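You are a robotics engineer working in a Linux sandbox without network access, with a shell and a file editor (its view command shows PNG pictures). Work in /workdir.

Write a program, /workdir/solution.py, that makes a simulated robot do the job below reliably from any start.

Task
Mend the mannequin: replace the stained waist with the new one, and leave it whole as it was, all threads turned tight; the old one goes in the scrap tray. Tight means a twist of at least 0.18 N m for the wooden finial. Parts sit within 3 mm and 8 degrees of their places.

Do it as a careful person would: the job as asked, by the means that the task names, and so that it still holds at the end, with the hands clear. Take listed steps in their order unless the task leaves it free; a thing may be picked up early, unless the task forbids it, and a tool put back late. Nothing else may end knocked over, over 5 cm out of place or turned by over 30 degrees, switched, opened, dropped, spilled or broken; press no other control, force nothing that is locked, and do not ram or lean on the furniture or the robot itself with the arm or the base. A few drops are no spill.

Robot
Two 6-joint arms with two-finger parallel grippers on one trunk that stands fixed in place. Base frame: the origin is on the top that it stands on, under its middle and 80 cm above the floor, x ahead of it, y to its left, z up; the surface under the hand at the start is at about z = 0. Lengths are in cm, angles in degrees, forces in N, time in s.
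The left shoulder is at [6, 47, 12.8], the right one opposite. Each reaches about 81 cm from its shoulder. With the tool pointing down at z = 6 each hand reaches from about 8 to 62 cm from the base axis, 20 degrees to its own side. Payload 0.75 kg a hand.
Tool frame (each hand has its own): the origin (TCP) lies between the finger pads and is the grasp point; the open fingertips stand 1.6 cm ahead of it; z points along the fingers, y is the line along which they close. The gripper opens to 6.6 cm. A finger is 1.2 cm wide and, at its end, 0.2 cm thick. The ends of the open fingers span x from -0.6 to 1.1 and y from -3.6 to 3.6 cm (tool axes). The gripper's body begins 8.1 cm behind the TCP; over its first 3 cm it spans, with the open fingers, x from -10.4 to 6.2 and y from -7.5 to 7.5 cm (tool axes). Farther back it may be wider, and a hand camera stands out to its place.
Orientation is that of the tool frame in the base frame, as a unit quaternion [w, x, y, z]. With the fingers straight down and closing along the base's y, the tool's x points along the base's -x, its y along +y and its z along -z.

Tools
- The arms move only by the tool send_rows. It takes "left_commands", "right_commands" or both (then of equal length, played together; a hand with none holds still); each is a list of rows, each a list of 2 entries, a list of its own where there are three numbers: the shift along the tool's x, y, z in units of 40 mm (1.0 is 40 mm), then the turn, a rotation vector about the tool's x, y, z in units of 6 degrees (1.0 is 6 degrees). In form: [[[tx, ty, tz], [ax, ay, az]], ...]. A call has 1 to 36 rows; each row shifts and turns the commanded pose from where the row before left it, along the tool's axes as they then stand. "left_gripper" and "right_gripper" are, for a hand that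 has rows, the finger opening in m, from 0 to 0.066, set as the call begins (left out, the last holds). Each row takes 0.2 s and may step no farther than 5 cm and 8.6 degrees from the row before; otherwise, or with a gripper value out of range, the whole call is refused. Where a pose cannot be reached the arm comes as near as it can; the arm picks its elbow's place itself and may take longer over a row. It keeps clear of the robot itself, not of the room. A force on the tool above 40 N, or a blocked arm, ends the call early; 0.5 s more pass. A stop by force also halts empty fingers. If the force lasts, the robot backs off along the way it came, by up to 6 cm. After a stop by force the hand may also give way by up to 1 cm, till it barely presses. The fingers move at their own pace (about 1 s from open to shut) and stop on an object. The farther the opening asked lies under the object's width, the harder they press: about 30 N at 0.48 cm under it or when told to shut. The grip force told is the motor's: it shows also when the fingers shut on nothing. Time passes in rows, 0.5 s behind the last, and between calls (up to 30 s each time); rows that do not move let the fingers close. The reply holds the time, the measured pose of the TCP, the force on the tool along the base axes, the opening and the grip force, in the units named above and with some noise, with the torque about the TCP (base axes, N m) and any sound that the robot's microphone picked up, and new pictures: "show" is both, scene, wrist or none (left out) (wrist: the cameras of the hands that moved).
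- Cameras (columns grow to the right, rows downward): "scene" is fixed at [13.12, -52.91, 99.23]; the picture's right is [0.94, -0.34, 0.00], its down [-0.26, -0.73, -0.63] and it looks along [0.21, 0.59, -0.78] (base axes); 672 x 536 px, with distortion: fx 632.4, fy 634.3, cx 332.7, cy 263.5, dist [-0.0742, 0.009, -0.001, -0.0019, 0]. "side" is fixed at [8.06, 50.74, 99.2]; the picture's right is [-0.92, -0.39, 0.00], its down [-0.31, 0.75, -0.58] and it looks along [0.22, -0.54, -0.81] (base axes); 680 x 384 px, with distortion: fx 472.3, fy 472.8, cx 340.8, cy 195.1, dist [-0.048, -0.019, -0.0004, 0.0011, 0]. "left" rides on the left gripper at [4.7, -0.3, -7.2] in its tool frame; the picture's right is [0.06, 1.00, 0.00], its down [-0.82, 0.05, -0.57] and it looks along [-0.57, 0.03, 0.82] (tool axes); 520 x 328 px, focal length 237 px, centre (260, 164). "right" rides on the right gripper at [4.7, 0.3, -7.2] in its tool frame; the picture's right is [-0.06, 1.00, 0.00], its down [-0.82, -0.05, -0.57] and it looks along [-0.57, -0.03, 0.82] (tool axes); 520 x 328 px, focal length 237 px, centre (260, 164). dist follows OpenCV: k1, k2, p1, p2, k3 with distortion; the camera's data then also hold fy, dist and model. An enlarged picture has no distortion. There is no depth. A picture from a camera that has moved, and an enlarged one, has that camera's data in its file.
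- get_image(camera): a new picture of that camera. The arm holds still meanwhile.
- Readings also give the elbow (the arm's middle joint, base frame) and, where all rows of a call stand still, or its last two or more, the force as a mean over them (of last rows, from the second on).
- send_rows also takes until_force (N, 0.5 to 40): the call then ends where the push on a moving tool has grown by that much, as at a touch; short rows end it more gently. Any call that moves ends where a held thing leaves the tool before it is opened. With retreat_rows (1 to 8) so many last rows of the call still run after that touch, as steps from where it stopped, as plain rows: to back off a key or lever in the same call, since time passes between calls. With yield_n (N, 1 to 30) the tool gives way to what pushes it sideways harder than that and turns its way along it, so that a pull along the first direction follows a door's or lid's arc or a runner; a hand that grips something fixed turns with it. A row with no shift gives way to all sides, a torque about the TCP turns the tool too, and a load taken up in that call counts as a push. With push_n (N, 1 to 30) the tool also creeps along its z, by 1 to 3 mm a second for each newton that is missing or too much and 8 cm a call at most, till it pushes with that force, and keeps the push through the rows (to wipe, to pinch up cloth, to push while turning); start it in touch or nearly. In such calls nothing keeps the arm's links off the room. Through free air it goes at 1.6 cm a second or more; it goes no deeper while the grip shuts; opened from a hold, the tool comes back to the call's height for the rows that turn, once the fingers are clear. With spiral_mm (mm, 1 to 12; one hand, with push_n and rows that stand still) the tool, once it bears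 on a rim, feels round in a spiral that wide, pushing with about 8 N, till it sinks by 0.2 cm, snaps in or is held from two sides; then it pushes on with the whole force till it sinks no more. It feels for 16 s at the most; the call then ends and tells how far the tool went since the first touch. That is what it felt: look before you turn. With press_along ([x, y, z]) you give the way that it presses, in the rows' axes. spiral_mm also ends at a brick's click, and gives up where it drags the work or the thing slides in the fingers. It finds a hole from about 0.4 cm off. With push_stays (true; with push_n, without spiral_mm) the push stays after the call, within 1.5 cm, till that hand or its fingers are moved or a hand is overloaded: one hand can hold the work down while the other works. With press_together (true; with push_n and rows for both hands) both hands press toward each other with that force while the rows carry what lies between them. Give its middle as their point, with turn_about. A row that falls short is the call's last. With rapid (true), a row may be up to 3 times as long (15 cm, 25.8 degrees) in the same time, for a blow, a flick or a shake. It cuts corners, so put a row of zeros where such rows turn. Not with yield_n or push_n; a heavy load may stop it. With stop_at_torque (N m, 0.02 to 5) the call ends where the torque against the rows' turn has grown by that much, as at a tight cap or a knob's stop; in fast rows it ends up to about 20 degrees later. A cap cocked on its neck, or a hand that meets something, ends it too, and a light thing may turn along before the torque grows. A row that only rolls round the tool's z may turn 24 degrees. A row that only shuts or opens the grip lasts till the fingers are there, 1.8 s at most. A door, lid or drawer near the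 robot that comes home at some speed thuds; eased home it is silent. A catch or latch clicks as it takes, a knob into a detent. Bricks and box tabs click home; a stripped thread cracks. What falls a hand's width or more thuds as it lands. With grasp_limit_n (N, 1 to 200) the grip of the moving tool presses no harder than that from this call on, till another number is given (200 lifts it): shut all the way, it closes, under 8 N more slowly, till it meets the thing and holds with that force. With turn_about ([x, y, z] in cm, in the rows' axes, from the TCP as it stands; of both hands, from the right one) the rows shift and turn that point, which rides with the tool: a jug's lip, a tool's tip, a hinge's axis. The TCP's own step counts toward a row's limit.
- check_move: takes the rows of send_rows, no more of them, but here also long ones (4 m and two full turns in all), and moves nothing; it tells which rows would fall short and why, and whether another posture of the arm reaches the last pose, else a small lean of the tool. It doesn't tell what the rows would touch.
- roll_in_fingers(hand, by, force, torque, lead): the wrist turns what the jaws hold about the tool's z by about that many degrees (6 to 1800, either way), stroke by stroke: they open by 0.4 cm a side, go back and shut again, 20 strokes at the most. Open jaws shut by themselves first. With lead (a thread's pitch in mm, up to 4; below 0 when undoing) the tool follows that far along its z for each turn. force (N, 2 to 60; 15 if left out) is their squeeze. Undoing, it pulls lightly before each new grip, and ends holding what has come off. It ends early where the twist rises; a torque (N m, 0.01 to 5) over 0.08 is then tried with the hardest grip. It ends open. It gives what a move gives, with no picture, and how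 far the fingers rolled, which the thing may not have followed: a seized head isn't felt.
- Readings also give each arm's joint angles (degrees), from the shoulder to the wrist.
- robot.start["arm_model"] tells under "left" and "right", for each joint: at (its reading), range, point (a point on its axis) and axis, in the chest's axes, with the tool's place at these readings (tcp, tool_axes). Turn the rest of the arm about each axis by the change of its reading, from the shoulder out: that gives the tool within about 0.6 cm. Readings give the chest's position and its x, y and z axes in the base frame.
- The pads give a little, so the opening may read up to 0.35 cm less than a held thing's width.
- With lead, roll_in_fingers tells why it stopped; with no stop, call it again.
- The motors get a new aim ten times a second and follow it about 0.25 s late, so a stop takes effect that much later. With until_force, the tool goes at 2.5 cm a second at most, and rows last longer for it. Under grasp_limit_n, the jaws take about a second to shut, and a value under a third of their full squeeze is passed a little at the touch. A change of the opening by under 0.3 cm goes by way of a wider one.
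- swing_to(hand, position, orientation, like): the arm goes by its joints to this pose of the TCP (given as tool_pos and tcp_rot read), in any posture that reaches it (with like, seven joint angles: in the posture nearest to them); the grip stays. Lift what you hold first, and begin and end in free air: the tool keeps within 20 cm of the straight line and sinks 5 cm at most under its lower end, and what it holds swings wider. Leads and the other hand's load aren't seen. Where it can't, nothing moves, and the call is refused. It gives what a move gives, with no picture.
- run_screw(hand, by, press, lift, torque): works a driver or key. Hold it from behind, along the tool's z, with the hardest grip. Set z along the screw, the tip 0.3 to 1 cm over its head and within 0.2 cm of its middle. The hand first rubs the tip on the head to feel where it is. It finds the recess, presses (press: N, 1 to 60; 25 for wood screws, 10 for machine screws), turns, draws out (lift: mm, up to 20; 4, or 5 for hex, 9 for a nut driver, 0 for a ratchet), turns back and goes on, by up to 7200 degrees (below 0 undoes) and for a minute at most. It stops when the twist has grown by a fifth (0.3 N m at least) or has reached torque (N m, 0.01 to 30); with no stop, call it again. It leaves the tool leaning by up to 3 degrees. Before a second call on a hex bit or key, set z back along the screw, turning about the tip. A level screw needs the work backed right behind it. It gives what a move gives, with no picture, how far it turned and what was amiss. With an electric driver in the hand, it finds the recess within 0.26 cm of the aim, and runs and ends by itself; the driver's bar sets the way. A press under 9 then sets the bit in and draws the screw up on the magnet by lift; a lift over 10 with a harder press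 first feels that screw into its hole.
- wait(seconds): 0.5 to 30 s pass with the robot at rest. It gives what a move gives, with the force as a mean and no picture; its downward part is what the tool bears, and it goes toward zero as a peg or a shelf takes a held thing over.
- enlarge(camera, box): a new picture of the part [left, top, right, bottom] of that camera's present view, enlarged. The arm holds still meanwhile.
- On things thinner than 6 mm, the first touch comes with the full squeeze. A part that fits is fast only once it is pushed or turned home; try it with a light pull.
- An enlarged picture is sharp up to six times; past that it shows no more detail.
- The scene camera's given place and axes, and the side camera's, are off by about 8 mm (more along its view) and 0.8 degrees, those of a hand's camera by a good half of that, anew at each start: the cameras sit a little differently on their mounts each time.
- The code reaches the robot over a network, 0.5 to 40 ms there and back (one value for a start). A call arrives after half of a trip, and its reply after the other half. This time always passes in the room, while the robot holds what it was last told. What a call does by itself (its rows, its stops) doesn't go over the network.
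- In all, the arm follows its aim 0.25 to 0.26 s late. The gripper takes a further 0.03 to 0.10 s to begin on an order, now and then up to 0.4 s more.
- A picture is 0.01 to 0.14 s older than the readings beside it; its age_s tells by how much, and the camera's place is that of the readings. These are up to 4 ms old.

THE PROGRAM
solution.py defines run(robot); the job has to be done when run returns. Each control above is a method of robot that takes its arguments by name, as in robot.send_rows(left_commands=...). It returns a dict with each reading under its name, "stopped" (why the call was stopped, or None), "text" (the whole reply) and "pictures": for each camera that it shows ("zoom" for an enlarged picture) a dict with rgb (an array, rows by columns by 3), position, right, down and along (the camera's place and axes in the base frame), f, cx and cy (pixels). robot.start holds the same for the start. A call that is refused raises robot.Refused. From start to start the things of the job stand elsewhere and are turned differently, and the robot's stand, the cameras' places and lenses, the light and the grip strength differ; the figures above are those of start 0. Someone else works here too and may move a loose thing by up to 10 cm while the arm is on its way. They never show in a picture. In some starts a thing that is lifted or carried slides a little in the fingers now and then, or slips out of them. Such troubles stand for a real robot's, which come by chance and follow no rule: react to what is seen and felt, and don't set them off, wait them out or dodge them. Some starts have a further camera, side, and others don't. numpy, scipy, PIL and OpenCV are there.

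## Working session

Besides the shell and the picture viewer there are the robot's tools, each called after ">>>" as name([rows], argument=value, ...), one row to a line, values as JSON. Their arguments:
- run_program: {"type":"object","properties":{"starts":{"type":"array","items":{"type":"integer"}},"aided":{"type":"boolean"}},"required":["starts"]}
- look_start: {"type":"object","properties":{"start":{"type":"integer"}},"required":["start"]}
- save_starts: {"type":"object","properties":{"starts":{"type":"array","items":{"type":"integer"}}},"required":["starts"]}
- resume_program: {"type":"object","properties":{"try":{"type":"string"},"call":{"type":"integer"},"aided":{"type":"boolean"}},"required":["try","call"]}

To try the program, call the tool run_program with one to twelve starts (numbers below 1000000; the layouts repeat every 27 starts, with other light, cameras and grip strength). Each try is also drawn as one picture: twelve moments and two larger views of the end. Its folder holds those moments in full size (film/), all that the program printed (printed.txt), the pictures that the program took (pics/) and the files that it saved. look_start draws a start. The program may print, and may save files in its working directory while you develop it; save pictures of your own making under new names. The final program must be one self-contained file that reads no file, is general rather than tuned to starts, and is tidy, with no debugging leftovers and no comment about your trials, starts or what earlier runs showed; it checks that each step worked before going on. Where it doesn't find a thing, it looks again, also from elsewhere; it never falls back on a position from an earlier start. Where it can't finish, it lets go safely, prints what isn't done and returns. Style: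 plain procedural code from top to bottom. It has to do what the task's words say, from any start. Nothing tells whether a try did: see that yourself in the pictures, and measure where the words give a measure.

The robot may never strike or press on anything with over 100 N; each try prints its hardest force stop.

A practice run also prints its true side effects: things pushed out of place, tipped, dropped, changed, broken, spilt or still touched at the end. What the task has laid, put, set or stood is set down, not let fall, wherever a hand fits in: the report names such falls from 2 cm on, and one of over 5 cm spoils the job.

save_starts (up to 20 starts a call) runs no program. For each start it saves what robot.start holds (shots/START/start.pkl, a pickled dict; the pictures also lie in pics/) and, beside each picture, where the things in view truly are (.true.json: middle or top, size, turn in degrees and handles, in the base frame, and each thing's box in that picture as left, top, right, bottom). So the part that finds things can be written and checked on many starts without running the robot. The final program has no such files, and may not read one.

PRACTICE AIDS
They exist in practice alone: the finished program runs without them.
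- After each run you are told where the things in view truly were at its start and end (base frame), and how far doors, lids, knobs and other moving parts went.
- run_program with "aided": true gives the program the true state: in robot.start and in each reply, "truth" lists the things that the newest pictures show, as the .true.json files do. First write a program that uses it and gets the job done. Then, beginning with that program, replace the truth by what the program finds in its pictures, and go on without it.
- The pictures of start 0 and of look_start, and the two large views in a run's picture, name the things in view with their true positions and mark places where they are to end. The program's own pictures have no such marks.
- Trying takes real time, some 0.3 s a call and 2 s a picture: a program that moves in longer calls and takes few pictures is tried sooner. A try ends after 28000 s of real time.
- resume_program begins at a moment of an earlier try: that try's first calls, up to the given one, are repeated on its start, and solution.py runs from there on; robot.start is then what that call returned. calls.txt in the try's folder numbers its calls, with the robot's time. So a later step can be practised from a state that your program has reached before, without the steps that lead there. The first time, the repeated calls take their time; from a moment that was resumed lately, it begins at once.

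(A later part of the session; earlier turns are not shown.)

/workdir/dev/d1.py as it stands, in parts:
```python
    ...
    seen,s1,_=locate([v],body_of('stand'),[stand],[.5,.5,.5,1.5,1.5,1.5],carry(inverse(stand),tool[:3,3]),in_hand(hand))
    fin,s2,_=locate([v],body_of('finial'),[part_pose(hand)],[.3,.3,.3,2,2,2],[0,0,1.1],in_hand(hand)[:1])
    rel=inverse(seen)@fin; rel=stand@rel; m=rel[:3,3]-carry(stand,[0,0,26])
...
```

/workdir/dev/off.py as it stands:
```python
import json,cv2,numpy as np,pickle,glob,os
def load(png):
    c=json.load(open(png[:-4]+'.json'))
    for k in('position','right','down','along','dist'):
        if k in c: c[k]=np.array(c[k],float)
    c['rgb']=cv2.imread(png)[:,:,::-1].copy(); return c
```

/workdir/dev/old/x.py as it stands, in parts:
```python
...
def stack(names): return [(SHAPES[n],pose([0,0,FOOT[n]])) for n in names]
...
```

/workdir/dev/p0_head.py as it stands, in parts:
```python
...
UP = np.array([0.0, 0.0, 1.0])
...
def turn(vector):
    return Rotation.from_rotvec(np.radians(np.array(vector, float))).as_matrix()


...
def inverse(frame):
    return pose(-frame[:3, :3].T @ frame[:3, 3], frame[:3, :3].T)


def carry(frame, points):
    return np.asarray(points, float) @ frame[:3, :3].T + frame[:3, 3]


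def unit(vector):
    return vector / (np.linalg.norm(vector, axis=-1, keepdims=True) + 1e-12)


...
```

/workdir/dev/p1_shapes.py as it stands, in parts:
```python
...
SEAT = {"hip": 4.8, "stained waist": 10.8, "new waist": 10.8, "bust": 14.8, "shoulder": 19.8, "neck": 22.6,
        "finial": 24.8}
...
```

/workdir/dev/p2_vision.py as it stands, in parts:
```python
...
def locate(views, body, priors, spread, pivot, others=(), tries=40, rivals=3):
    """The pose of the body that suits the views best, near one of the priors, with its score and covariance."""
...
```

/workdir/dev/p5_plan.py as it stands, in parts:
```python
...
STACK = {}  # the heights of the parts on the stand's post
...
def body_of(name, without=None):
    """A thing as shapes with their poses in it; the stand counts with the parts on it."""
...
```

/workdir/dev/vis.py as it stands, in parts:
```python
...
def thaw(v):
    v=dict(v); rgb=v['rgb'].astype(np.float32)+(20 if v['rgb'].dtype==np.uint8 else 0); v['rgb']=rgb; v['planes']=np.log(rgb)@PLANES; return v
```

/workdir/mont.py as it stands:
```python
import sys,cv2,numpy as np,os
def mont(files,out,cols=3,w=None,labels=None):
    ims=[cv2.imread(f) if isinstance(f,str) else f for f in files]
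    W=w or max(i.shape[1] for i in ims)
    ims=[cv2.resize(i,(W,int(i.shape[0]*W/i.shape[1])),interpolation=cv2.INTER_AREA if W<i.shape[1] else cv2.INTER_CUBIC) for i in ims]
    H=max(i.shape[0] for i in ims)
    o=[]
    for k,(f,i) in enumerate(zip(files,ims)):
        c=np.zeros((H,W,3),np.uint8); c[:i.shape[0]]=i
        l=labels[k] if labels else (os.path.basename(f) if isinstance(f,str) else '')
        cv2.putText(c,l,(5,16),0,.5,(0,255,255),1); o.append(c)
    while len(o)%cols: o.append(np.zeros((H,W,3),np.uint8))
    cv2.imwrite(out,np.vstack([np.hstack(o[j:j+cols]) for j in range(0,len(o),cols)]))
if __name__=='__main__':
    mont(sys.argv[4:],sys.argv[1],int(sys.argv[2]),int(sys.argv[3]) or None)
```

```bash
cd /workdir; sed -i "s/\[part_pose(hand)\]/[tool@arm['held'][1]]/" dev/d1.py; python3 dev/d1.py
```

```text
67 67
['BEFORE', '0'] 0.57 0.78 meas [ 0.11 -0.01 -0.03] corr [ 0.07 -0.01] true [-0.22 -0.1   0.  ] tilt 3.9 -0.67
['RUB', '0.5'] 0.58 0.77 meas [ 0.06  0.02 -0.01] corr [0.06 0.02] true [-0.17 -0.01  0.  ] tilt 3.8 -0.67
['BEFORE', '1'] 0.56 0.80 meas [ 0.23  0.01 -0.33] corr [-0.11 -0.01] true [ 0.05 -0.03 -0.3 ] tilt 2.4 -0.7
['BEFORE', '2'] 0.55 0.79 meas [ 0.11  0.05 -0.25] corr [-0.14  0.03] true [-0.17 -0.01 -0.2 ] tilt 2.7 -0.7
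['BEFORE', '3'] 0.57 0.80 meas [-0.23 -0.07  0.11] corr [-0.12 -0.06] true [-0.36 -0.14  0.  ] tilt 2.5 -0.7
['RUB', '0.5'] 0.57 0.81 meas [-0.48 -0.09  0.13] corr [-0.35 -0.08] true [-0.58 -0.13  0.1 ] tilt 2.0 -0.71
['BEFORE', '4'] 0.58 0.82 meas [-0.01 -0.14  0.07] corr [ 0.05 -0.14] true [-0.14 -0.15  0.  ] tilt 1.9 -0.71
['RUB', '0.5'] 0.58 0.81 meas [-0.16 -0.26  0.12] corr [-0.04 -0.26] true [-0.24 -0.32  0.  ] tilt 2.3 -0.7
['BEFORE', '5'] 0.59 0.80 meas [0.31 0.27 0.01] corr [0.32 0.27] true [0.07 0.19 0.1 ] tilt 2.1 -0.71
['RUB', '0.5'] 0.60 0.80 meas [0.25 0.21 0.28] corr [0.53 0.23] true [0.06 0.19 0.2 ] tilt 2.6 -0.7
['BEFORE', '6'] 0.57 0.83 meas [-0.35 -0.2   0.1 ] corr [-0.25 -0.19] true [-0.41 -0.22  0.  ] tilt 2.2 -0.71
['RUB', '0.5'] 0.58 0.81 meas [-0.37 -0.12  0.21] corr [-0.16 -0.11] true [-0.5  -0.17  0.2 ] tilt 2.0 -0.71
['BEFORE', '7'] 0.58 0.80 meas [ 0.18 -0.24  0.09] corr [ 0.27 -0.24] true [ 0.04 -0.25  0.  ] tilt 2.3 -0.71
['RUB', '0.5'] 0.57 0.79 meas [ 0.13  0.02 -0.62] corr [-0.46 -0.02] true [-0.03  0.02 -0.6 ] tilt 1.2 -0.72
['BEFORE', '8'] 0.55 0.81 meas [-0.24  0.3   0.04] corr [-0.2  0.3] true [-0.38  0.23  0.1 ] tilt 1.2 -0.73
['RUB', '0.5'] 0.55 0.82 meas [-0.28  0.33  0.03] corr [-0.25  0.33] true [-0.47  0.27  0.  ] tilt 1.4 -0.73
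['BEFORE', '9'] 0.57 0.80 meas [ 0.05  0.01 -0.38] corr [-0.29 -0.01] true [-0.03  0.02 -0.4 ] tilt 0.3 -0.74
```

```bash
cd /workdir; cat > dev/d2.py <<'E'
exec(open('/workdir/dev/vis.py').read())
for run in sys.argv[1:]:
  for f in sorted(glob.glob(f'/workdir/runs/{run}*/log.pkl')):
    L=pickle.load(open(f,'rb'))['log']; out=[]
    for a,b in zip(L,L[1:]):
        if a['tag']=='look_in_hand' and a['name']=='finial' and b['tag']=='look_at_stand':
            fin=inverse(a['view']['frame'])@a['seen']; st=inverse(b['view']['frame'])@b['seen']; rel=inverse(st)@fin
            if np.linalg.norm(rel[:2,3])>1: continue
            T=b['truth']; R=turn([0,0,T['stand']['yaw']]); eye=R@inverse(st)[:3,3]; along=-unit(eye*[1,1,0]); across=np.cross(UP,along); B=np.stack([along,across,UP])
            t=np.array(T['finial']['centre'])-T['stand']['centre']+[0,0,13]
            m=R@carry(rel,[0,0,1.7]); ax=B@R@rel[:3,2]
            out.append(np.r_[B@(m-t),np.degrees(ax[:2]),T['finial']['tilt'],a['score'],b['score']])
    if out: out=np.array(out); print(f.split('/')[-2],a['who'],len(out),'mean',out.mean(0),'sd',out.std(0)[:5])
E
python3 dev/d2.py 014 015 016
```

```text
014_start10 left 5 mean [ 0.15 -0.06 -0.03  0.61 -0.07  1.    0.83  0.61] sd [0.02 0.03 0.08 0.38 0.1 ]
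014_start12 left 7 mean [ 0.29  0.02 -0.06 -0.09  0.17  0.71  0.78  0.62] sd [0.01 0.03 0.04 0.3  0.13]
014_start7 left 7 mean [ 0.18 -0.04 -0.04 -0.13 -0.12  0.43  0.83  0.7 ] sd [0.03 0.02 0.03 0.29 0.1 ]
015_start7 left 1 mean [ 0.07  0.03 -0.08  0.17  0.2   1.    0.9   0.7 ] sd [0. 0. 0. 0. 0.]
015_start8 right 3 mean [ 0.39 -0.01 -0.2  -0.55  0.01  0.67  0.72  0.5 ] sd [0.12 0.04 0.09 0.52 0.12]
016_start12 left 10 mean [ 0.08  0.05  0.03 -0.16 -0.03  0.3   0.87  0.59] sd [0.06 0.04 0.06 0.27 0.2 ]
```

```bash
cd /workdir; cat > dev/d2.py <<'E'
exec(open('/workdir/dev/vis.py').read())
for run in sys.argv[1:]:
  for f in sorted(glob.glob(f'/workdir/runs/{run}*/log.pkl')):
    L=pickle.load(open(f,'rb'))['log']; out=[]
    for a,b in zip(L,L[1:]):
        if a['tag']=='look_in_hand' and a['name']=='finial' and b['tag']=='look_at_stand':
            st=inverse(b['view']['frame'])@b['seen']
            if np.linalg.norm((inverse(st)@inverse(a['view']['frame'])@a['seen'])[:2,3])>1: continue
            seen,sc,_=locate([thaw(a['view'])],body_of('finial'),[a['seen']],[.5,.2,.5,1,2,2],1.1*UP,a['others'])
            STACK.update({n:z for n,z in SEAT.items() if n not in('finial','stained waist')})
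            s2,sc2,_=locate([thaw(b['view'])],body_of('stand'),[b['seen']],b['spread'],b['pivot'],b['others'])
            st=inverse(b['view']['frame'])@s2
            fin=inverse(a['view']['frame'])@seen; rel=inverse(st)@fin
            T=b['truth']; R=turn([0,0,T['stand']['yaw']]); eye=R@inverse(st)[:3,3]; along=-unit(eye*[1,1,0]); across=np.cross(UP,along); B=np.stack([along,across,UP])
            t=np.array(T['finial']['centre'])-T['stand']['centre']+[0,0,13]
            m=R@carry(rel,[0,0,1.7]); ax=B@R@rel[:3,2]
            out.append(np.r_[B@(m-t),np.degrees(ax[:2]),T['finial']['tilt'],sc,sc2,np.linalg.norm(fin[:3,3])])
    if out: out=np.array(out); print(f.split('/')[-2],a['who'],len(out),'mean',out.mean(0),'sd',out.std(0)[:5])
E
python3 dev/d2.py 014 015 016
```

```text
014_start10 left 5 mean [ 0.12 -0.08  0.    0.7  -0.41  1.    0.84  0.61 10.55] sd [0.02 0.03 0.07 0.44 0.13]
014_start12 left 7 mean [ 0.24  0.01 -0.02 -0.16  0.11  0.71  0.85  0.61  9.89] sd [0.02 0.03 0.04 0.45 0.17]
014_start7 left 7 mean [ 0.12 -0.05  0.   -0.34 -0.21  0.43  0.91  0.71  9.79] sd [0.03 0.02 0.04 0.33 0.11]
015_start7 left 1 mean [ 0.03  0.03 -0.05  0.02  0.16  1.    0.91  0.7  10.34] sd [0. 0. 0. 0. 0.]
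015_start8 right 3 mean [ 0.29  0.01 -0.13 -0.38  0.14  0.67  0.79  0.5  10.65] sd [0.08 0.03 0.06 0.59 0.04]
016_start12 left 10 mean [ 0.07  0.05  0.04 -0.25 -0.07  0.3   0.86  0.59  9.92] sd [0.06 0.04 0.06 0.33 0.19]
```

```bash
cd /workdir; tail -32 runs/014_start8/log.txt | head -24 | cut -c1-170; grep -h "glide lower\|lower .*->" runs/014_start10/log.txt | sed -n 1,75p | cut -c1-110
```

```text
[391 t768]       glide lower z29.9 [-0.04 -0.1  -0.01] 0.2 F [1.5 3.3 3.7] g 5.51
[392 t769]       glide lower z29.7 [ 0.12 -0.03  0.07] 0.5 F [2.2 2.  3.6] g 5.51
[393 t770]       glide lower z29.4 [-0.07  0.06  0.04] 0.1 F [0.7 2.1 2.5] g 5.51
[393 t770] lower right -> 10.740946995298462
[394 t772]       glide lower z29.0 [-0.04  0.03  0.01] 0.1 F [2.5 4.4 2.8] g 5.51
[395 t773]       glide lower z28.5 [ 0.05  0.01 -0.04] 0.3 F [3.7 4.6 3.2] g 5.51
[396 t774]       glide lower z28.0 [-0.07 -0.01 -0.09] 0.2 F [2.1 2.1 3.6] g 5.51
[397 t776]       glide lower z27.5 [-0.08  0.04  0.25] 0.6 F [1.5 1.4 5.2] g 5.51
[398 t777]       glide lower z26.4 [-0.09  0.06  0.07] 0.4 F [0.5 0.4 6.5] g 5.47
[399 t779]       glide lower z24.9 [-0.12  0.09  1.36] 1.8 F [-0.6 -4.1 15.3] g 5.47
[399 t779] lower right -> 7.567452297222726
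[401 t781]       glide release z28.0 [ 0.15 -0.12 -1.21] 1.9 F [ 0.7  3.2 -3.8] g 6.6
[402 t784]       glide release z31.9 [-0.18 -0.   -0.36] 0.5 F [ 0.5  1.1 -4.4] g 6.6
[403 t784]    #73 look_at_stand right stand 0.00 [0. 0. 0.] [0. 0. 0.] 0.0s stand [28.2, -4.4, 13.0] y-87.0 t0
[403 t784] Traceback (most recent call last):
  File "solution.py", line 1453, in run
    for name in('new waist','bust','shoulder','neck','finial'): move(robot,name,seats(name))
                                                                ~~~~^^^^^^^^^^^^^^^^^^^^^^^^
  File "solution.py", line 1430, in move
    (put_on_post if over_post(goal) else put_down)(robot,hand,goal)
    ~~~~~~~~~~~~~~~~~~~~~~~~~~~~~~~~~~~~~~~~~~~~~~^^^^^^^^^^^^^^^^^
  File "solution.py", line 1264, in put_on_post
    if abs(measure_height(robot, hand, name) + SEAT[name] - goal[2, 3]) > 0.3:
           ~~~~~~~~~~~~~~^^^^^^^^^^^^^^^^^^^
[167 t407]       glide lower z7.3 [ 0.01  0.04 -0.01] 0.2 F [0.8 0.2 2.5] g 2.82
[168 t409]       glide lower z4.8 [ 0.09 -0.05  0.26] 0.4 F [ 0.7 -1.6  3.9] g 2.82
[169 t410]       glide lower z3.5 [-0.03 -0.01  0.1 ] 0.2 F [-0.2 -1.   3.3] g 2.82
[170 t412]       glide lower z3.0 [-0.02 -0.03  0.01] 0.2 F [-0.1 -0.3  3.3] g 2.82
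[171 t413]       glide lower z2.6 [-0.13 -0.05 -0.17] 0.2 F [-4.9  3.2  1.5] g 2.82
[172 t414]       glide lower z2.2 [-0.17 -0.   -0.12] 0.4 F [-6.1  4.1  3.2] g 2.82
[173 t415]       glide lower z1.8 [-0.03 -0.06  0.29] 0.3 F [-5.3  3.5  5.2] g 2.82
[174 t417]       glide lower z1.4 [ 0.17 -0.23  0.63] 0.8 F [-0.2  0.4 10.8] g 2.82
[174 t417] lower left -> -0.2714344230361616
[196 t454]       glide lower z7.3 [ 0.08  0.01 -0.09] 0.3 F [1.  0.5 3.2] g 2.98
[197 t456]       glide lower z4.8 [ 0.13 -0.03  0.07] 0.5 F [0.8 0.9 2.9] g 2.98
[198 t457]       glide lower z3.5 [0.03 0.01 0.02] 0.3 F [1.7 1.5 2.4] g 2.98
[199 t458]       glide lower z3.0 [-0.03 -0.1  -0.09] 0.3 F [-3.4 -6.3  1.1] g 2.98
[200 t460]       glide lower z2.6 [-0.05 -0.09 -0.08] 0.4 F [-1.9 -4.1  3.2] g 2.98
[201 t461]       glide lower z2.2 [-0.01  0.02  0.11] 0.2 F [ 0.5 -1.1  3.4] g 2.98
[202 t462]       glide lower z1.8 [0.   0.12 0.42] 0.6 F [ 0.2 -2.5  9.1] g 2.98
[202 t462] lower right -> -0.08009968198396855
[223 t500]       glide lower z7.4 [0.2  0.11 0.15] 0.7 F [ 0.5 -0.5  3. ] g 4.46
[224 t502]       glide lower z4.9 [ 0.13  0.03 -0.06] 0.3 F [1.6 1.  4.3] g 4.46
[225 t503]       glide lower z3.6 [ 0.03 -0.01  0.02] 0.3 F [0.7 0.9 3.3] g 4.46
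[226 t505]       glide lower z3.1 [-0.   -0.02 -0.08] 0.3 F [0.1 1.2 2.4] g 4.46
[227 t506]       glide lower z2.7 [ 0.05  0.   -0.18] 0.2 F [0.4 1.8 2. ] g 4.46
[228 t507]       glide lower z2.3 [0.05 0.06 0.04] 0.3 F [2.1 1.3 3.6] g 4.46
[229 t509]       glide lower z1.9 [0.05 0.06 0.42] 0.6 F [-0.9 -2.9 12.4] g 4.45
[229 t509] lower right -> -0.083672923071338
[254 t553]       glide lower z8.9 [ 0.06 -0.08  0.03] 0.4 F [1.9 1.6 1.3] g 5.46
[255 t555]       glide lower z6.4 [ 0.14 -0.22 -0.02] 0.4 F [-0.1 -0.5  2.9] g 5.46
[256 t557]       glide lower z5.1 [-0.09 -0.05  0.01] 0.2 F [1.1 2.9 2.7] g 5.46
[257 t558]       glide lower z4.6 [ 0.03 -0.07  0.03] 0.4 F [-1.4 -2.1  2.2] g 5.46
[258 t559]       glide lower z4.2 [0.04 0.07 0.02] 0.3 F [1.1 1.9 1.6] g 5.46
[259 t561]       glide lower z3.8 [-0.04 -0.02  0.1 ] 0.3 F [-2.7 -5.4  3.1] g 5.46
[260 t562]       glide lower z3.4 [0.13 0.1  0.5 ] 0.5 F [-6.6 -8.8  6.2] g 5.44
[261 t564]       glide lower z3.0 [0.23 0.21 0.86] 1.2 F [-2.8 -3.1 13.6] g 5.44
[261 t564] lower right -> -0.029429348533131172
[285 t608]       glide lower z8.9 [ 0.13 -0.03  0.03] 0.2 F [ 1.4 -0.1  2.5] g 4.67
[286 t610]       glide lower z6.4 [0.05 0.03 0.2 ] 0.1 F [ 0.6 -0.4  3.2] g 4.67
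[287 t611]       glide lower z5.1 [0.08 0.07 0.16] 0.2 F [-0.3 -0.4  3.1] g 4.67
[288 t612]       glide lower z4.6 [-0.04  0.12 -0.1 ] 0.4 F [ 0.5 -0.2  2.7] g 4.67
[289 t614]       glide lower z4.2 [-0.03 -0.04 -0.03] 0.2 F [-1.6  0.9  2.8] g 4.67
[290 t615]       glide lower z3.8 [0.07 0.04 0.12] 0.3 F [-0.8  0.   3.6] g 4.67
[291 t616]       glide lower z3.4 [ 0.22 -0.04  0.4 ] 1.2 F [-4.4  6.1 12.3] g 4.67
[291 t616] lower left -> -0.08384904720759945
[312 t649]       glide lower z8.2 [0.24 0.01 0.13] 0.8 F [ 1.7 -0.2  3.1] g 4.7
[313 t651]       glide lower z5.7 [ 0.08  0.16 -0.01] 0.3 F [ 0.4 -0.7  3.5] g 4.7
[314 t652]       glide lower z4.4 [-0.01 -0.    0.01] 0.4 F [ 1.7 -0.2  3.1] g 4.7
[315 t654]       glide lower z3.9 [ 0.09  0.05 -0.07] 0.3 F [2.6 0.4 2.3] g 4.7
[316 t655]       glide lower z3.5 [0.01 0.   0.02] 0.2 F [0.6 0.  2.8] g 4.7
[317 t656]       glide lower z3.1 [-0.05  0.01  0.13] 0.3 F [ 0.6 -0.2  4.7] g 4.7
[318 t658]       glide lower z2.7 [-0.03  0.02  0.49] 0.5 F [-0.6 -2.7 13.5] g 4.69
[318 t658] lower right -> -0.005692485773161504
[343 t698]       glide lower z30.7 [-0.09  0.14  0.05] 0.3 F [ 7.8 10.5  2.8] g 4.59
[344 t700]       glide lower z30.1 [0.04 0.13 0.05] 0.2 F [ 8.1 10.4  3.4] g 4.59
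[345 t701]       glide lower z29.7 [ 0.03 -0.   -0.03] 0.2 F [ 7.8 10.7  3.1] g 4.59
[346 t702]       glide lower z29.4 [ 0.01 -0.1  -0.16] 0.4 F [1.6 2.6 0.1] g 4.59
[347 t703]       glide lower z29.1 [0.02 0.03 0.15] 0.4 F [4.7 4.4 2.8] g 4.59
[348 t705]       glide lower z28.9 [-0.03 -0.07  0.04] 0.4 F [1.2 0.9 1.3] g 4.59
[348 t705] lower right -> 14.737007211289093
[349 t706]       glide lower z28.5 [ 0.06 -0.02  0.28] 0.2 F [1.7 1.6 3.6] g 4.59
[350 t707]       glide lower z28.0 [-0.    0.    0.09] 0.3 F [2.7 2.2 2.7] g 4.59
[351 t709]       glide lower z27.5 [-0.06 -0.03  0.01] 0.2 F [0.5 0.5 3.6] g 4.59
[352 t710]       glide lower z27.0 [-0.05  0.04  0.14] 0.1 F [1.  1.  3.2] g 4.59
[353 t712]       glide lower z25.9 [-0.14 -0.07  0.02] 0.3 F [-0.9 -1.3  1.5] g 4.59
[354 t713]       glide lower z24.4 [-0.04 -0.    0.12] 0.2 F [1.1 0.6 2.5] g 4.59
[355 t715]       glide lower z22.9 [-0.05 -0.02 -0.01] 0.3 F [-2.1 -1.5  1.9] g 4.59
[356 t716]       glide lower z21.4 [-0.05  0.03  0.15] 0.3 F [-0.4 -4.4  3.8] g 4.59
[357 t718]       glide lower z19.9 [-0.07  0.05  0.24] 0.1 F [-1.6 -2.7  5.2] g 4.59
[358 t720]       glide lower z18.4 [-0.04  0.06  0.17] 0.2 F [-5.1 -9.6  7. ] g 4.59
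[359 t721]       glide lower z16.9 [-0.04  0.03 -0.38] 0.3 F [-0.5 -1.3  4.2] g 4.59
[360 t723]       glide lower z15.4 [-0.07 -0.01 -0.28] 0.2 F [-1.2 -0.9  3.2] g 4.59
[361 t724]       glide lower z14.6 [-0.05  0.01  0.03] 0.2 F [-2.3 -0.5  2.2] g 4.58
[362 t726]       glide lower z14.3 [-0.05 -0.01 -0.02] 0.2 F [-1.1 -0.1  3.2] g 4.58
[363 t727]       glide lower z14.0 [-0.04  0.05  0.22] 0.1 F [-4.8 -8.7  6.5] g 4.59
[364 t728]       glide lower z13.7 [-0.06  0.06  0.49] 0.6 F [ -6.9 -10.2   9.1] g 4.59
[364 t728] lower right -> -0.001459169149523376
[389 t767]       glide lower z31.2 [ 0.01  0.   -0.67] 0.3 F [ 9.2 13.9  5.7] g 5.49
```

```bash
cd /workdir; grep "stroke\|tighten\|measure_height .*finial ->" runs/014_start10/log.txt | tail -42 | cut -c1-230 | sed 's/ | stand.*y/ | y/'; for s in 7 8 12; do echo $s; grep "CURVE" runs/015_start$s/log.txt | awk '{printf "%s %s t6 %s Tz %s fin %s st %s; ", $4,$5,$9,$11,$13,$15; if(NR%4==0) print ""}' | head -15; done
```

```text
[138 t354] measure_height left finial -> 0.88012062357922
[576 t1030] measure_height left finial -> 0.6975956494068392
[588 t1053] stroke 0 None 129 Tz 0.12 0.1 [-6.6  8.4 -6.5] finial [31.6, 5.6, 27.8] y72.0 t1 | y-87.0 t0
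[594 t1069] stroke 1 None 130 Tz 0.07 0.14 [-8.   7.2 -4.2] finial [31.4, 5.6, 27.1] y-50.0 t0 | y-87.0 t0
[596 t1070] measure_height left finial -> 0.6151704020982365
[601 t1088] stroke 2 None 131 Tz 0.0 0.13 [-9.5  9.1 -9.3] finial [31.4, 5.6, 27.0] y-172.0 t0 | y-87.0 t0
[606 t1104] stroke 3 None 131 Tz -0.1 0.15 [-9.3 10.9 -4. ] finial [31.4, 5.6, 27.0] y57.0 t0 | y-87.0 t0
[608 t1106] measure_height left finial -> 0.5297762919192373
[613 t1122] stroke 4 None 131 Tz -0.03 0.1 [-9.4 10.8 -3.9] finial [31.4, 5.6, 26.9] y-69.0 t0 | y-87.0 t0
[619 t1138] stroke 5 None 130 Tz 0.08 0.07 [-0.1 -2.1 -0.2] finial [31.4, 5.6, 26.9] y166.0 t0 | y-87.0 t0
[621 t1139] measure_height left finial -> 0.4653834675933908
[626 t1156] stroke 6 None 130 Tz -0.01 0.02 [ 1.5 -2.5  2.5] finial [31.4, 5.6, 26.9] y37.0 t0 | y-87.0 t0
[631 t1170] stroke 7 None 130 Tz 0.02 0.16 [-7.1  9.  -3.1] finial [31.4, 5.6, 26.8] y-87.0 t0 | y-87.0 t0
[633 t1171] measure_height left finial -> 0.3915420980230415
[637 t1187] stroke 8 None 130 Tz -0.07 0.14 [-9.8 11.  -1.2] finial [31.4, 5.6, 26.8] y141.0 t0 | y-87.0 t0
[642 t1204] stroke 9 None 130 Tz -0.04 0.1 [-6.4  7.1 -1.9] finial [31.4, 5.6, 26.8] y21.0 t0 | y-87.0 t0
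[644 t1206] measure_height left finial -> 0.33477590091202813
[649 t1220] stroke 10 None 130 Tz 0.09 0.16 [-7.3 10.1 -5.1] finial [31.4, 5.6, 26.7] y-90.0 t0 | y-87.0 t0
[655 t1234] stroke 11 None 130 Tz 0.06 0.14 [-7.8  9.6 -2.2] finial [31.4, 5.6, 26.7] y141.0 t0 | y-87.0 t0
[657 t1236] measure_height left finial -> 0.2520654038517165
[661 t1250] stroke 12 None 129 Tz -0.05 0.15 [-7.7  9.5 -3.3] finial [31.4, 5.6, 26.7] y21.0 t0 | y-87.0 t0
[667 t1269] stroke 13 None 130 Tz -0.08 0.15 [-10.1  11.8  -3.7] finial [31.4, 5.6, 26.6] y-109.0 t0 | y-87.0 t0
[669 t1270] measure_height left finial -> 0.1954359368056302
[673 t1286] stroke 14 None 130 Tz -0.11 0.15 [-9.7 10.5 -2.5] finial [31.4, 5.6, 26.6] y129.0 t0 | y-87.0 t0
[678 t1302] stroke 15 None 131 Tz -0.03 0.13 [ -9.   10.5 -10.1] finial [31.4, 5.6, 26.6] y1.0 t0 | y-87.0 t0
[680 t1304] measure_height left finial -> 0.1398424623990131
[684 t1319] stroke 16 None 131 Tz 0.06 0.11 [-6.6  6.9 -1.8] finial [31.4, 5.6, 26.5] y-123.0 t0 | y-87.0 t0
[690 t1336] stroke 17 None 130 Tz 0.0 0.14 [-6.9  7.4 -0.9] finial [31.4, 5.6, 26.5] y111.0 t0 | y-88.0 t0
[692 t1338] measure_height left finial -> 0.07904430960477526
[697 t1349] stroke 18 stopped in row 5 (left hand): the torque grew by the amount asked; the commanded pose is now the measured one 28 Tz 0.0 -0.16 [-1.6  4.6 -6.1] finial [31.4, 5.6, 26.5] y88.0 t0 | y-88.
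[703 t1356] tighten 0 0.1 [ 0.38 -0.02  0.2 ] [ 2.8 -7.6  6.5] finial [31.4, 5.6, 26.5] y85.0 t0 | y-88.0 t0
[705 t1358] tighten 1 -0.9 [0.37 0.03 0.21] [ 3.8 -9.7  7.3] finial [31.4, 5.6, 26.5] y82.0 t0 | y-88.0 t0
[707 t1359] tighten 2 -0.2 [0.26 0.18 0.18] [-0.6 -0.3  9.6] finial [31.4, 5.6, 26.5] y80.0 t0 | y-88.0 t0
[709 t1360] tighten 3 -0.8 [0.29 0.04 0.2 ] [-0.2 -2.1 11.1] finial [31.4, 5.6, 26.5] y77.0 t0 | y-88.0 t0
[711 t1362] tighten 4 -0.5 [0.13 0.11 0.17] [-2.   2.   3.6] finial [31.4, 5.6, 26.5] y74.0 t0 | y-88.0 t0
[713 t1363] tighten 5 -0.2 [ 0.33 -0.01  0.22] [-0.1 -2.8 10.9] finial [31.4, 5.6, 26.5] y72.0 t0 | y-88.0 t0
[715 t1364] tighten 6 -0.4 [-0.02 -0.15  0.23] [-4.8  5.6 -0.5] finial [31.4, 5.6, 26.5] y69.0 t0 | y-88.0 t0
[717 t1366] tighten 7 -0.1 [-0.04 -0.05  0.19] [-1.8  2.9  1.2] finial [31.4, 5.6, 26.5] y66.0 t0 | y-88.0 t0
[719 t1367] tighten 8 -0.7 [0.36 0.09 0.25] [ 2.3 -6.2 10.4] finial [31.4, 5.6, 26.5] y64.0 t0 | y-88.0 t0
[721 t1368] tighten 9 -0.3 [-0.29 -0.12  0.22] [-4.8  4.6 -0.5] finial [31.4, 5.6, 26.5] y62.0 t0 | y-88.0 t0
[723 t1370] tighten 10 -0.4 [-0.04 -0.21  0.3 ] [-2.1  2.5  0.2] finial [31.4, 5.6, 26.5] y61.0 t0 | y-88.0 t0
[725 t1371] tighten 11 -0.4 [-0.01 -0.12  0.23] [-4.1  2.7  0.3] finial [31.4, 5.6, 26.5] y60.0 t0 | y-88.0 t0
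7
undo -57 t6 0.152 Tz -0.17 fin -89.0 st -90.0; undo -53 t6 0.194 Tz -0.2 fin -85.0 st -90.0; undo -49 t6 0.164 Tz -0.17 fin -81.0 st -90.0; undo -45 t6 0.12 Tz -0.19 fin -77.0 st -90.0; 
undo -41 t6 0.065 Tz -0.15 fin -74.0 st -90.0; undo -37 t6 0.04 Tz -0.15 fin -70.0 st -90.0; undo -33 t6 0.052 Tz -0.18 fin -66.0 st -90.0; undo -29 t6 0.05 Tz -0.13 fin -62.0 st -90.0; 
undo -25 t6 0.052 Tz -0.14 fin -58.0 st -90.0; undo -21 t6 0.071 Tz -0.16 fin -55.0 st -90.0; undo -17 t6 0.075 Tz -0.17 fin -51.0 st -90.0; undo -13 t6 0.042 Tz -0.16 fin -47.0 st -90.0; 
do -17 t6 -0.045 Tz 0.14 fin -50.0 st -90.0; do -21 t6 -0.072 Tz 0.19 fin -54.0 st -90.0; do -25 t6 -0.071 Tz 0.18 fin -58.0 st -90.0; do -29 t6 -0.124 Tz 0.18 fin -63.0 st -90.0; 
do -33 t6 -0.057 Tz 0.17 fin -67.0 st -90.0; do -37 t6 -0.116 Tz 0.14 fin -70.0 st -90.0; do -41 t6 -0.138 Tz 0.2 fin -74.0 st -90.0; do -45 t6 -0.082 Tz 0.15 fin -78.0 st -90.0; 
do -49 t6 -0.156 Tz 0.24 fin -82.0 st -90.0; do -53 t6 -0.153 Tz 0.21 fin -86.0 st -90.0; do -57 t6 -0.215 Tz 0.23 fin -90.0 st -90.0; do -61 t6 -0.14 Tz 0.23 fin -94.0 st -90.0; 
do -65 t6 -0.122 Tz 0.13 fin -98.0 st -92.0; do -69 t6 -0.268 Tz 0.27 fin -101.0 st -92.0; do -73 t6 -0.276 Tz 0.34 fin -105.0 st -92.0; do -77 t6 -0.349 Tz 0.45 fin -109.0 st -92.0; 
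do -81 t6 -0.384 Tz 0.47 fin -112.0 st -92.0; do -85 t6 -0.394 Tz 0.53 fin -116.0 st -92.0; do -89 t6 -0.511 Tz 0.6 fin -118.0 st -92.0; do -93 t6 -0.388 Tz 0.54 fin -120.0 st -92.0; 
do -97 t6 -0.344 Tz 0.49 fin -120.0 st -92.0; do -101 t6 -0.302 Tz 0.29 fin -120.0 st -92.0; do -105 t6 -0.196 Tz 0.25 fin -121.0 st -92.0; do -109 t6 -0.112 Tz 0.08 fin -121.0 st -92.0; 
undo2 -105 t6 0.283 Tz -0.4 fin -120.0 st -92.0; undo2 -101 t6 0.267 Tz -0.35 fin -120.0 st -92.0; undo2 -97 t6 0.211 Tz -0.26 fin -120.0 st -92.0; undo2 -93 t6 0.144 Tz -0.11 fin -120.0 st -92.0; 
undo2 -89 t6 0.063 Tz -0.13 fin -120.0 st -92.0; undo2 -85 t6 0.178 Tz -0.21 fin -120.0 st -92.0; undo2 -81 t6 0.245 Tz -0.38 fin -120.0 st -92.0; undo2 -77 t6 0.419 Tz -0.48 fin -119.0 st -92.0; 
undo2 -73 t6 0.463 Tz -0.55 fin -117.0 st -92.0; undo2 -69 t6 0.406 Tz -0.46 fin -113.0 st -92.0; undo2 -65 t6 0.15 Tz -0.17 fin -108.0 st -89.0; undo2 -61 t6 0.242 Tz -0.33 fin -104.0 st -89.0; 
undo2 -57 t6 0.237 Tz -0.3 fin -100.0 st -89.0; undo2 -53 t6 0.241 Tz -0.28 fin -96.0 st -89.0; undo2 -49 t6 0.167 Tz -0.22 fin -91.0 st -89.0; undo2 -45 t6 0.119 Tz -0.18 fin -87.0 st -89.0; 
undo2 -41 t6 0.088 Tz -0.13 fin -83.0 st -89.0; undo2 -37 t6 0.053 Tz -0.18 fin -78.0 st -89.0; undo2 -33 t6 0.088 Tz -0.15 fin -74.0 st -89.0; undo2 -29 t6 0.113 Tz -0.11 fin -71.0 st -89.0; 
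undo2 -25 t6 0.096 Tz -0.12 fin -66.0 st -89.0; undo2 -21 t6 0.141 Tz -0.2 fin -62.0 st -89.0; 8
undo 67 t6 0.095 Tz -0.14 fin -83.0 st -87.0; undo 71 t6 0.084 Tz -0.14 fin -79.0 st -87.0; undo 75 t6 0.009 Tz -0.1 fin -74.0 st -87.0; undo 79 t6 -0.002 Tz -0.05 fin -70.0 st -87.0; 
undo 83 t6 0.091 Tz -0.14 fin -66.0 st -87.0; undo 87 t6 0.051 Tz -0.11 fin -61.0 st -87.0; undo 91 t6 0.053 Tz -0.12 fin -58.0 st -87.0; undo 95 t6 0.074 Tz -0.14 fin -53.0 st -87.0; 
undo 99 t6 -0.001 Tz -0.13 fin -48.0 st -87.0; undo 103 t6 0.096 Tz -0.17 fin -45.0 st -87.0; undo 107 t6 0.025 Tz -0.11 fin -40.0 st -87.0; undo 111 t6 0.033 Tz -0.12 fin -36.0 st -87.0; 
do 107 t6 -0.01 Tz 0.05 fin -39.0 st -87.0; do 103 t6 -0.043 Tz 0.13 fin -43.0 st -87.0; do 99 t6 -0.002 Tz 0.13 fin -47.0 st -87.0; do 95 t6 -0.078 Tz 0.13 fin -51.0 st -87.0; 
do 91 t6 -0.081 Tz 0.16 fin -55.0 st -87.0; do 87 t6 -0.082 Tz 0.16 fin -59.0 st -87.0; do 83 t6 -0.045 Tz 0.15 fin -63.0 st -87.0; do 79 t6 -0.052 Tz 0.14 fin -66.0 st -87.0; 
do 75 t6 -0.052 Tz 0.12 fin -70.0 st -87.0; do 71 t6 -0.073 Tz 0.13 fin -74.0 st -87.0; do 67 t6 -0.044 Tz 0.11 fin -78.0 st -87.0; do 63 t6 -0.075 Tz 0.15 fin -82.0 st -87.0; 
do 59 t6 -0.058 Tz 0.13 fin -86.0 st -87.0; do 55 t6 -0.035 Tz 0.15 fin -90.0 st -87.0; do 51 t6 -0.057 Tz 0.15 fin -94.0 st -87.0; do 47 t6 -0.053 Tz 0.16 fin -98.0 st -87.0; 
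do 43 t6 -0.128 Tz 0.22 fin -102.0 st -87.0; do 39 t6 -0.078 Tz 0.16 fin -105.0 st -87.0; do 35 t6 -0.115 Tz 0.22 fin -110.0 st -87.0; do 31 t6 -0.119 Tz 0.23 fin -113.0 st -87.0; 
do 27 t6 -0.121 Tz 0.22 fin -117.0 st -87.0; do 23 t6 -0.064 Tz 0.2 fin -121.0 st -87.0; do 19 t6 -0.11 Tz 0.2 fin -125.0 st -87.0; do 15 t6 -0.109 Tz 0.22 fin -129.0 st -87.0; 
undo2 19 t6 0.092 Tz -0.21 fin -126.0 st -87.0; undo2 23 t6 0.16 Tz -0.26 fin -123.0 st -87.0; undo2 27 t6 0.186 Tz -0.21 fin -121.0 st -87.0; undo2 31 t6 0.231 Tz -0.25 fin -118.0 st -87.0; 
undo2 35 t6 0.159 Tz -0.17 fin -114.0 st -87.0; undo2 39 t6 0.141 Tz -0.15 fin -110.0 st -87.0; undo2 43 t6 -0.009 Tz -0.12 fin -105.0 st -87.0; undo2 47 t6 0.034 Tz -0.16 fin -101.0 st -87.0; 
undo2 51 t6 0.123 Tz -0.12 fin -97.0 st -87.0; undo2 55 t6 0.175 Tz -0.17 fin -93.0 st -87.0; undo2 59 t6 0.032 Tz -0.1 fin -89.0 st -87.0; undo2 63 t6 0.068 Tz -0.13 fin -85.0 st -87.0; 
undo2 67 t6 0.039 Tz -0.09 fin -81.0 st -87.0; undo2 71 t6 0.062 Tz -0.11 fin -77.0 st -87.0; undo2 75 t6 0.073 Tz -0.15 fin -73.0 st -87.0; undo2 79 t6 0.073 Tz -0.13 fin -68.0 st -87.0; 
undo2 83 t6 0.036 Tz -0.09 fin -64.0 st -87.0; undo2 87 t6 0.018 Tz -0.11 fin -60.0 st -87.0; undo2 91 t6 -0.04 Tz -0.06 fin -56.0 st -87.0; undo2 95 t6 0.039 Tz -0.14 fin -52.0 st -87.0; 
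undo2 99 t6 -0.049 Tz -0.11 fin -47.0 st -87.0; undo2 103 t6 0.007 Tz -0.05 fin -43.0 st -87.0; 12
undo -60 t6 0.003 Tz -0.08 fin -90.0 st -90.0; undo -56 t6 0.122 Tz -0.16 fin -90.0 st -90.0; undo -52 t6 0.126 Tz -0.19 fin -86.0 st -90.0; undo -48 t6 0.103 Tz -0.15 fin -82.0 st -90.0; 
undo -44 t6 0.029 Tz -0.13 fin -78.0 st -90.0; undo -40 t6 0.01 Tz -0.15 fin -74.0 st -90.0; undo -36 t6 0.085 Tz -0.06 fin -70.0 st -90.0; undo -32 t6 0.04 Tz -0.18 fin -66.0 st -90.0; 
undo -28 t6 0.113 Tz -0.1 fin -63.0 st -90.0; undo -24 t6 0.026 Tz -0.18 fin -58.0 st -90.0; undo -20 t6 -0.008 Tz -0.14 fin -55.0 st -90.0; undo -16 t6 0.049 Tz -0.04 fin -51.0 st -90.0; 
do -20 t6 -0.054 Tz 0.17 fin -54.0 st -90.0; do -24 t6 -0.079 Tz 0.15 fin -58.0 st -90.0; do -28 t6 -0.079 Tz 0.13 fin -62.0 st -90.0; do -32 t6 -0.015 Tz 0.16 fin -67.0 st -90.0; 
do -36 t6 -0.07 Tz 0.18 fin -70.0 st -90.0; do -40 t6 -0.104 Tz 0.21 fin -74.0 st -90.0; do -44 t6 -0.081 Tz 0.19 fin -78.0 st -90.0; do -48 t6 -0.082 Tz 0.21 fin -82.0 st -90.0; 
do -52 t6 -0.103 Tz 0.25 fin -86.0 st -90.0; do -56 t6 -0.102 Tz 0.25 fin -90.0 st -90.0; do -60 t6 -0.133 Tz 0.29 fin -94.0 st -90.0; do -64 t6 -0.131 Tz 0.26 fin -97.0 st -90.0; 
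do -68 t6 -0.165 Tz 0.29 fin -101.0 st -90.0; do -72 t6 -0.27 Tz 0.39 fin -105.0 st -90.0; do -76 t6 -0.322 Tz 0.42 fin -108.0 st -90.0; do -80 t6 -0.379 Tz 0.51 fin -112.0 st -90.0; 
do -84 t6 -0.366 Tz 0.54 fin -115.0 st -90.0; do -88 t6 -0.491 Tz 0.55 fin -118.0 st -90.0; do -92 t6 -0.415 Tz 0.48 fin -119.0 st -90.0; do -96 t6 -0.357 Tz 0.44 fin -119.0 st -90.0; 
do -100 t6 -0.281 Tz 0.4 fin -120.0 st -90.0; do -104 t6 -0.249 Tz 0.32 fin -120.0 st -90.0; do -108 t6 -0.061 Tz 0.19 fin -120.0 st -90.0; do -112 t6 -0.072 Tz 0.24 fin -120.0 st -90.0; 
undo2 -108 t6 0.37 Tz -0.47 fin -120.0 st -90.0; undo2 -104 t6 0.301 Tz -0.38 fin -119.0 st -90.0; undo2 -100 t6 0.261 Tz -0.33 fin -119.0 st -90.0; undo2 -96 t6 0.151 Tz -0.24 fin -119.0 st -90.0; 
undo2 -92 t6 0.105 Tz -0.18 fin -119.0 st -90.0; undo2 -88 t6 0.076 Tz -0.11 fin -119.0 st -90.0; undo2 -84 t6 0.2 Tz -0.14 fin -119.0 st -90.0; undo2 -80 t6 0.302 Tz -0.39 fin -119.0 st -90.0; 
undo2 -76 t6 0.406 Tz -0.49 fin -118.0 st -90.0; undo2 -72 t6 0.397 Tz -0.41 fin -115.0 st -90.0; undo2 -68 t6 0.445 Tz -0.45 fin -111.0 st -89.0; undo2 -64 t6 0.326 Tz -0.39 fin -106.0 st -88.0; 
undo2 -60 t6 0.323 Tz -0.34 fin -102.0 st -88.0; undo2 -56 t6 0.316 Tz -0.31 fin -98.0 st -88.0; undo2 -52 t6 0.272 Tz -0.23 fin -94.0 st -88.0; undo2 -48 t6 0.21 Tz -0.23 fin -90.0 st -88.0; 
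undo2 -44 t6 0.152 Tz -0.22 fin -85.0 st -88.0; undo2 -40 t6 0.185 Tz -0.16 fin -81.0 st -88.0; undo2 -36 t6 0.148 Tz -0.24 fin -77.0 st -88.0; undo2 -32 t6 0.117 Tz -0.21 fin -72.0 st -88.0; 
undo2 -28 t6 0.113 Tz -0.2 fin -68.0 st -88.0; undo2 -24 t6 0.087 Tz -0.17 fin -64.0 st -88.0; 
```

```bash
cd /workdir; for s in 7 8 12; do echo $s; grep -A22 "GRIP" runs/015_start$s/log.txt | grep -i "gripper_force\|grip_width" | tr '\n' ' '; echo; grep "CURVE do " runs/015_start$s/log.txt | awk '{printf "%s:%s ", $9,$NF}'; echo; grep "CURVE do " runs/015_start$s/log.txt | awk '{printf "%s ", $6}'; echo; done; grep "grasp" runs/014_start10/log.txt | tail -3; tail -30 runs/014_start10/log.txt | grep "take_hold\|grasp"; ls runs/014_start10/pics | tail -5;  ls runs/015_start7/pics | sed -n 100,130p | tr '\n' ' '
```

```text
7
left_grip_width: 2.75 left_gripper_force: 33.0 right_grip_width: 6.59 right_gripper_force: 0.0 
-0.045:2.72 -0.072:2.72 -0.071:2.7 -0.124:2.7 -0.057:2.7 -0.116:2.7 -0.138:2.7 -0.082:2.7 -0.156:2.7 -0.153:2.7 -0.215:2.69 -0.14:2.69 -0.122:2.69 -0.268:2.69 -0.276:2.69 -0.349:2.7 -0.384:2.7 -0.394:2.7 -0.511:2.72 -0.388:2.74 -0.344:2.77 -0.302:2.78 -0.196:2.78 -0.112:2.75 
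1.2 0.6 0.5 0.5 0.2 0.2 0.4 0.2 0.6 1.0 1.0 0.5 0.3 0.2 -0.3 -0.3 0.0 -0.2 -0.0 -1.3 -1.3 -1.3 -1.4 -1.1 
8
left_grip_width: 6.6 left_gripper_force: 0.1 right_grip_width: 2.72 right_gripper_force: 29.9 
-0.01:2.69 -0.043:2.69 -0.002:2.69 -0.078:2.69 -0.081:2.69 -0.082:2.69 -0.045:2.69 -0.052:2.69 -0.052:2.65 -0.073:2.65 -0.044:2.65 -0.075:2.65 -0.058:2.65 -0.035:2.65 -0.057:2.65 -0.053:2.65 -0.128:2.65 -0.078:2.65 -0.115:2.65 -0.119:2.65 -0.121:2.65 -0.064:2.65 -0.11:2.65 -0.109:2.65 
0.7 -0.1 0.4 0.1 0.8 0.2 0.3 0.5 0.5 0.5 0.0 0.3 -0.2 -0.0 0.3 0.3 0.6 0.6 0.2 0.1 -0.1 0.0 0.4 0.4 
12
left_grip_width: 2.76 left_gripper_force: 31.0 right_grip_width: 6.6 right_gripper_force: 0.2 
-0.054:2.67 -0.079:2.67 -0.079:2.67 -0.015:2.68 -0.07:2.67 -0.104:2.67 -0.081:2.67 -0.082:2.67 -0.103:2.68 -0.102:2.68 -0.133:2.68 -0.131:2.68 -0.165:2.68 -0.27:2.68 -0.322:2.68 -0.379:2.68 -0.366:2.69 -0.491:2.71 -0.415:2.73 -0.357:2.76 -0.281:2.79 -0.249:2.79 -0.061:2.77 -0.072:2.75 
0.3 0.4 0.1 -0.3 0.2 0.1 0.4 0.2 0.0 0.1 0.5 0.4 0.7 0.1 0.7 0.9 0.3 0.4 0.4 0.4 -0.5 0.6 -0.0 -0.6 
[688 t1328] grasp left finial -> 2.85
[695 t1347] grasp left finial -> 2.75
[701 t1355] grasp left finial -> 2.78
[682 t1312] grasp left finial -> 2.78
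[687 t1326]       glide take_hold z27.1 [ 0.03 -0.08  0.18] 0.5 F [-2.4  4.7 -5.3] g 4.62
[688 t1328] grasp left finial -> 2.85
[694 t1345]       glide take_hold z27.0 [0.06 0.   0.03] 0.1 F [-4.  10.4 -6.7] g 4.66
[695 t1347] grasp left finial -> 2.75
[700 t1354]       glide take_hold z27.0 [-0.04  0.09  0.25] 0.5 F [-3.8  8.7 -5. ] g 4.62
[701 t1355] grasp left finial -> 2.78
773_left.png
775_left.json
775_left.png
777_left.json
777_left.png
110_left.png 112_left.json 112_left.png 115_left.json 115_left.png 117_left.json 117_left.png 119_left.json 119_left.png 121_left.json 121_left.png 123_left.json 123_left.png 126_left.json 126_left.png 128_left.json 128_left.png 130_left.json 130_left.png 132_left.json 132_left.png 134_left.json 134_left.png 137_left.json 137_left.png 139_left.json 139_left.png 141_left.json 141_left.png 143_left.json 143_left.png 
```

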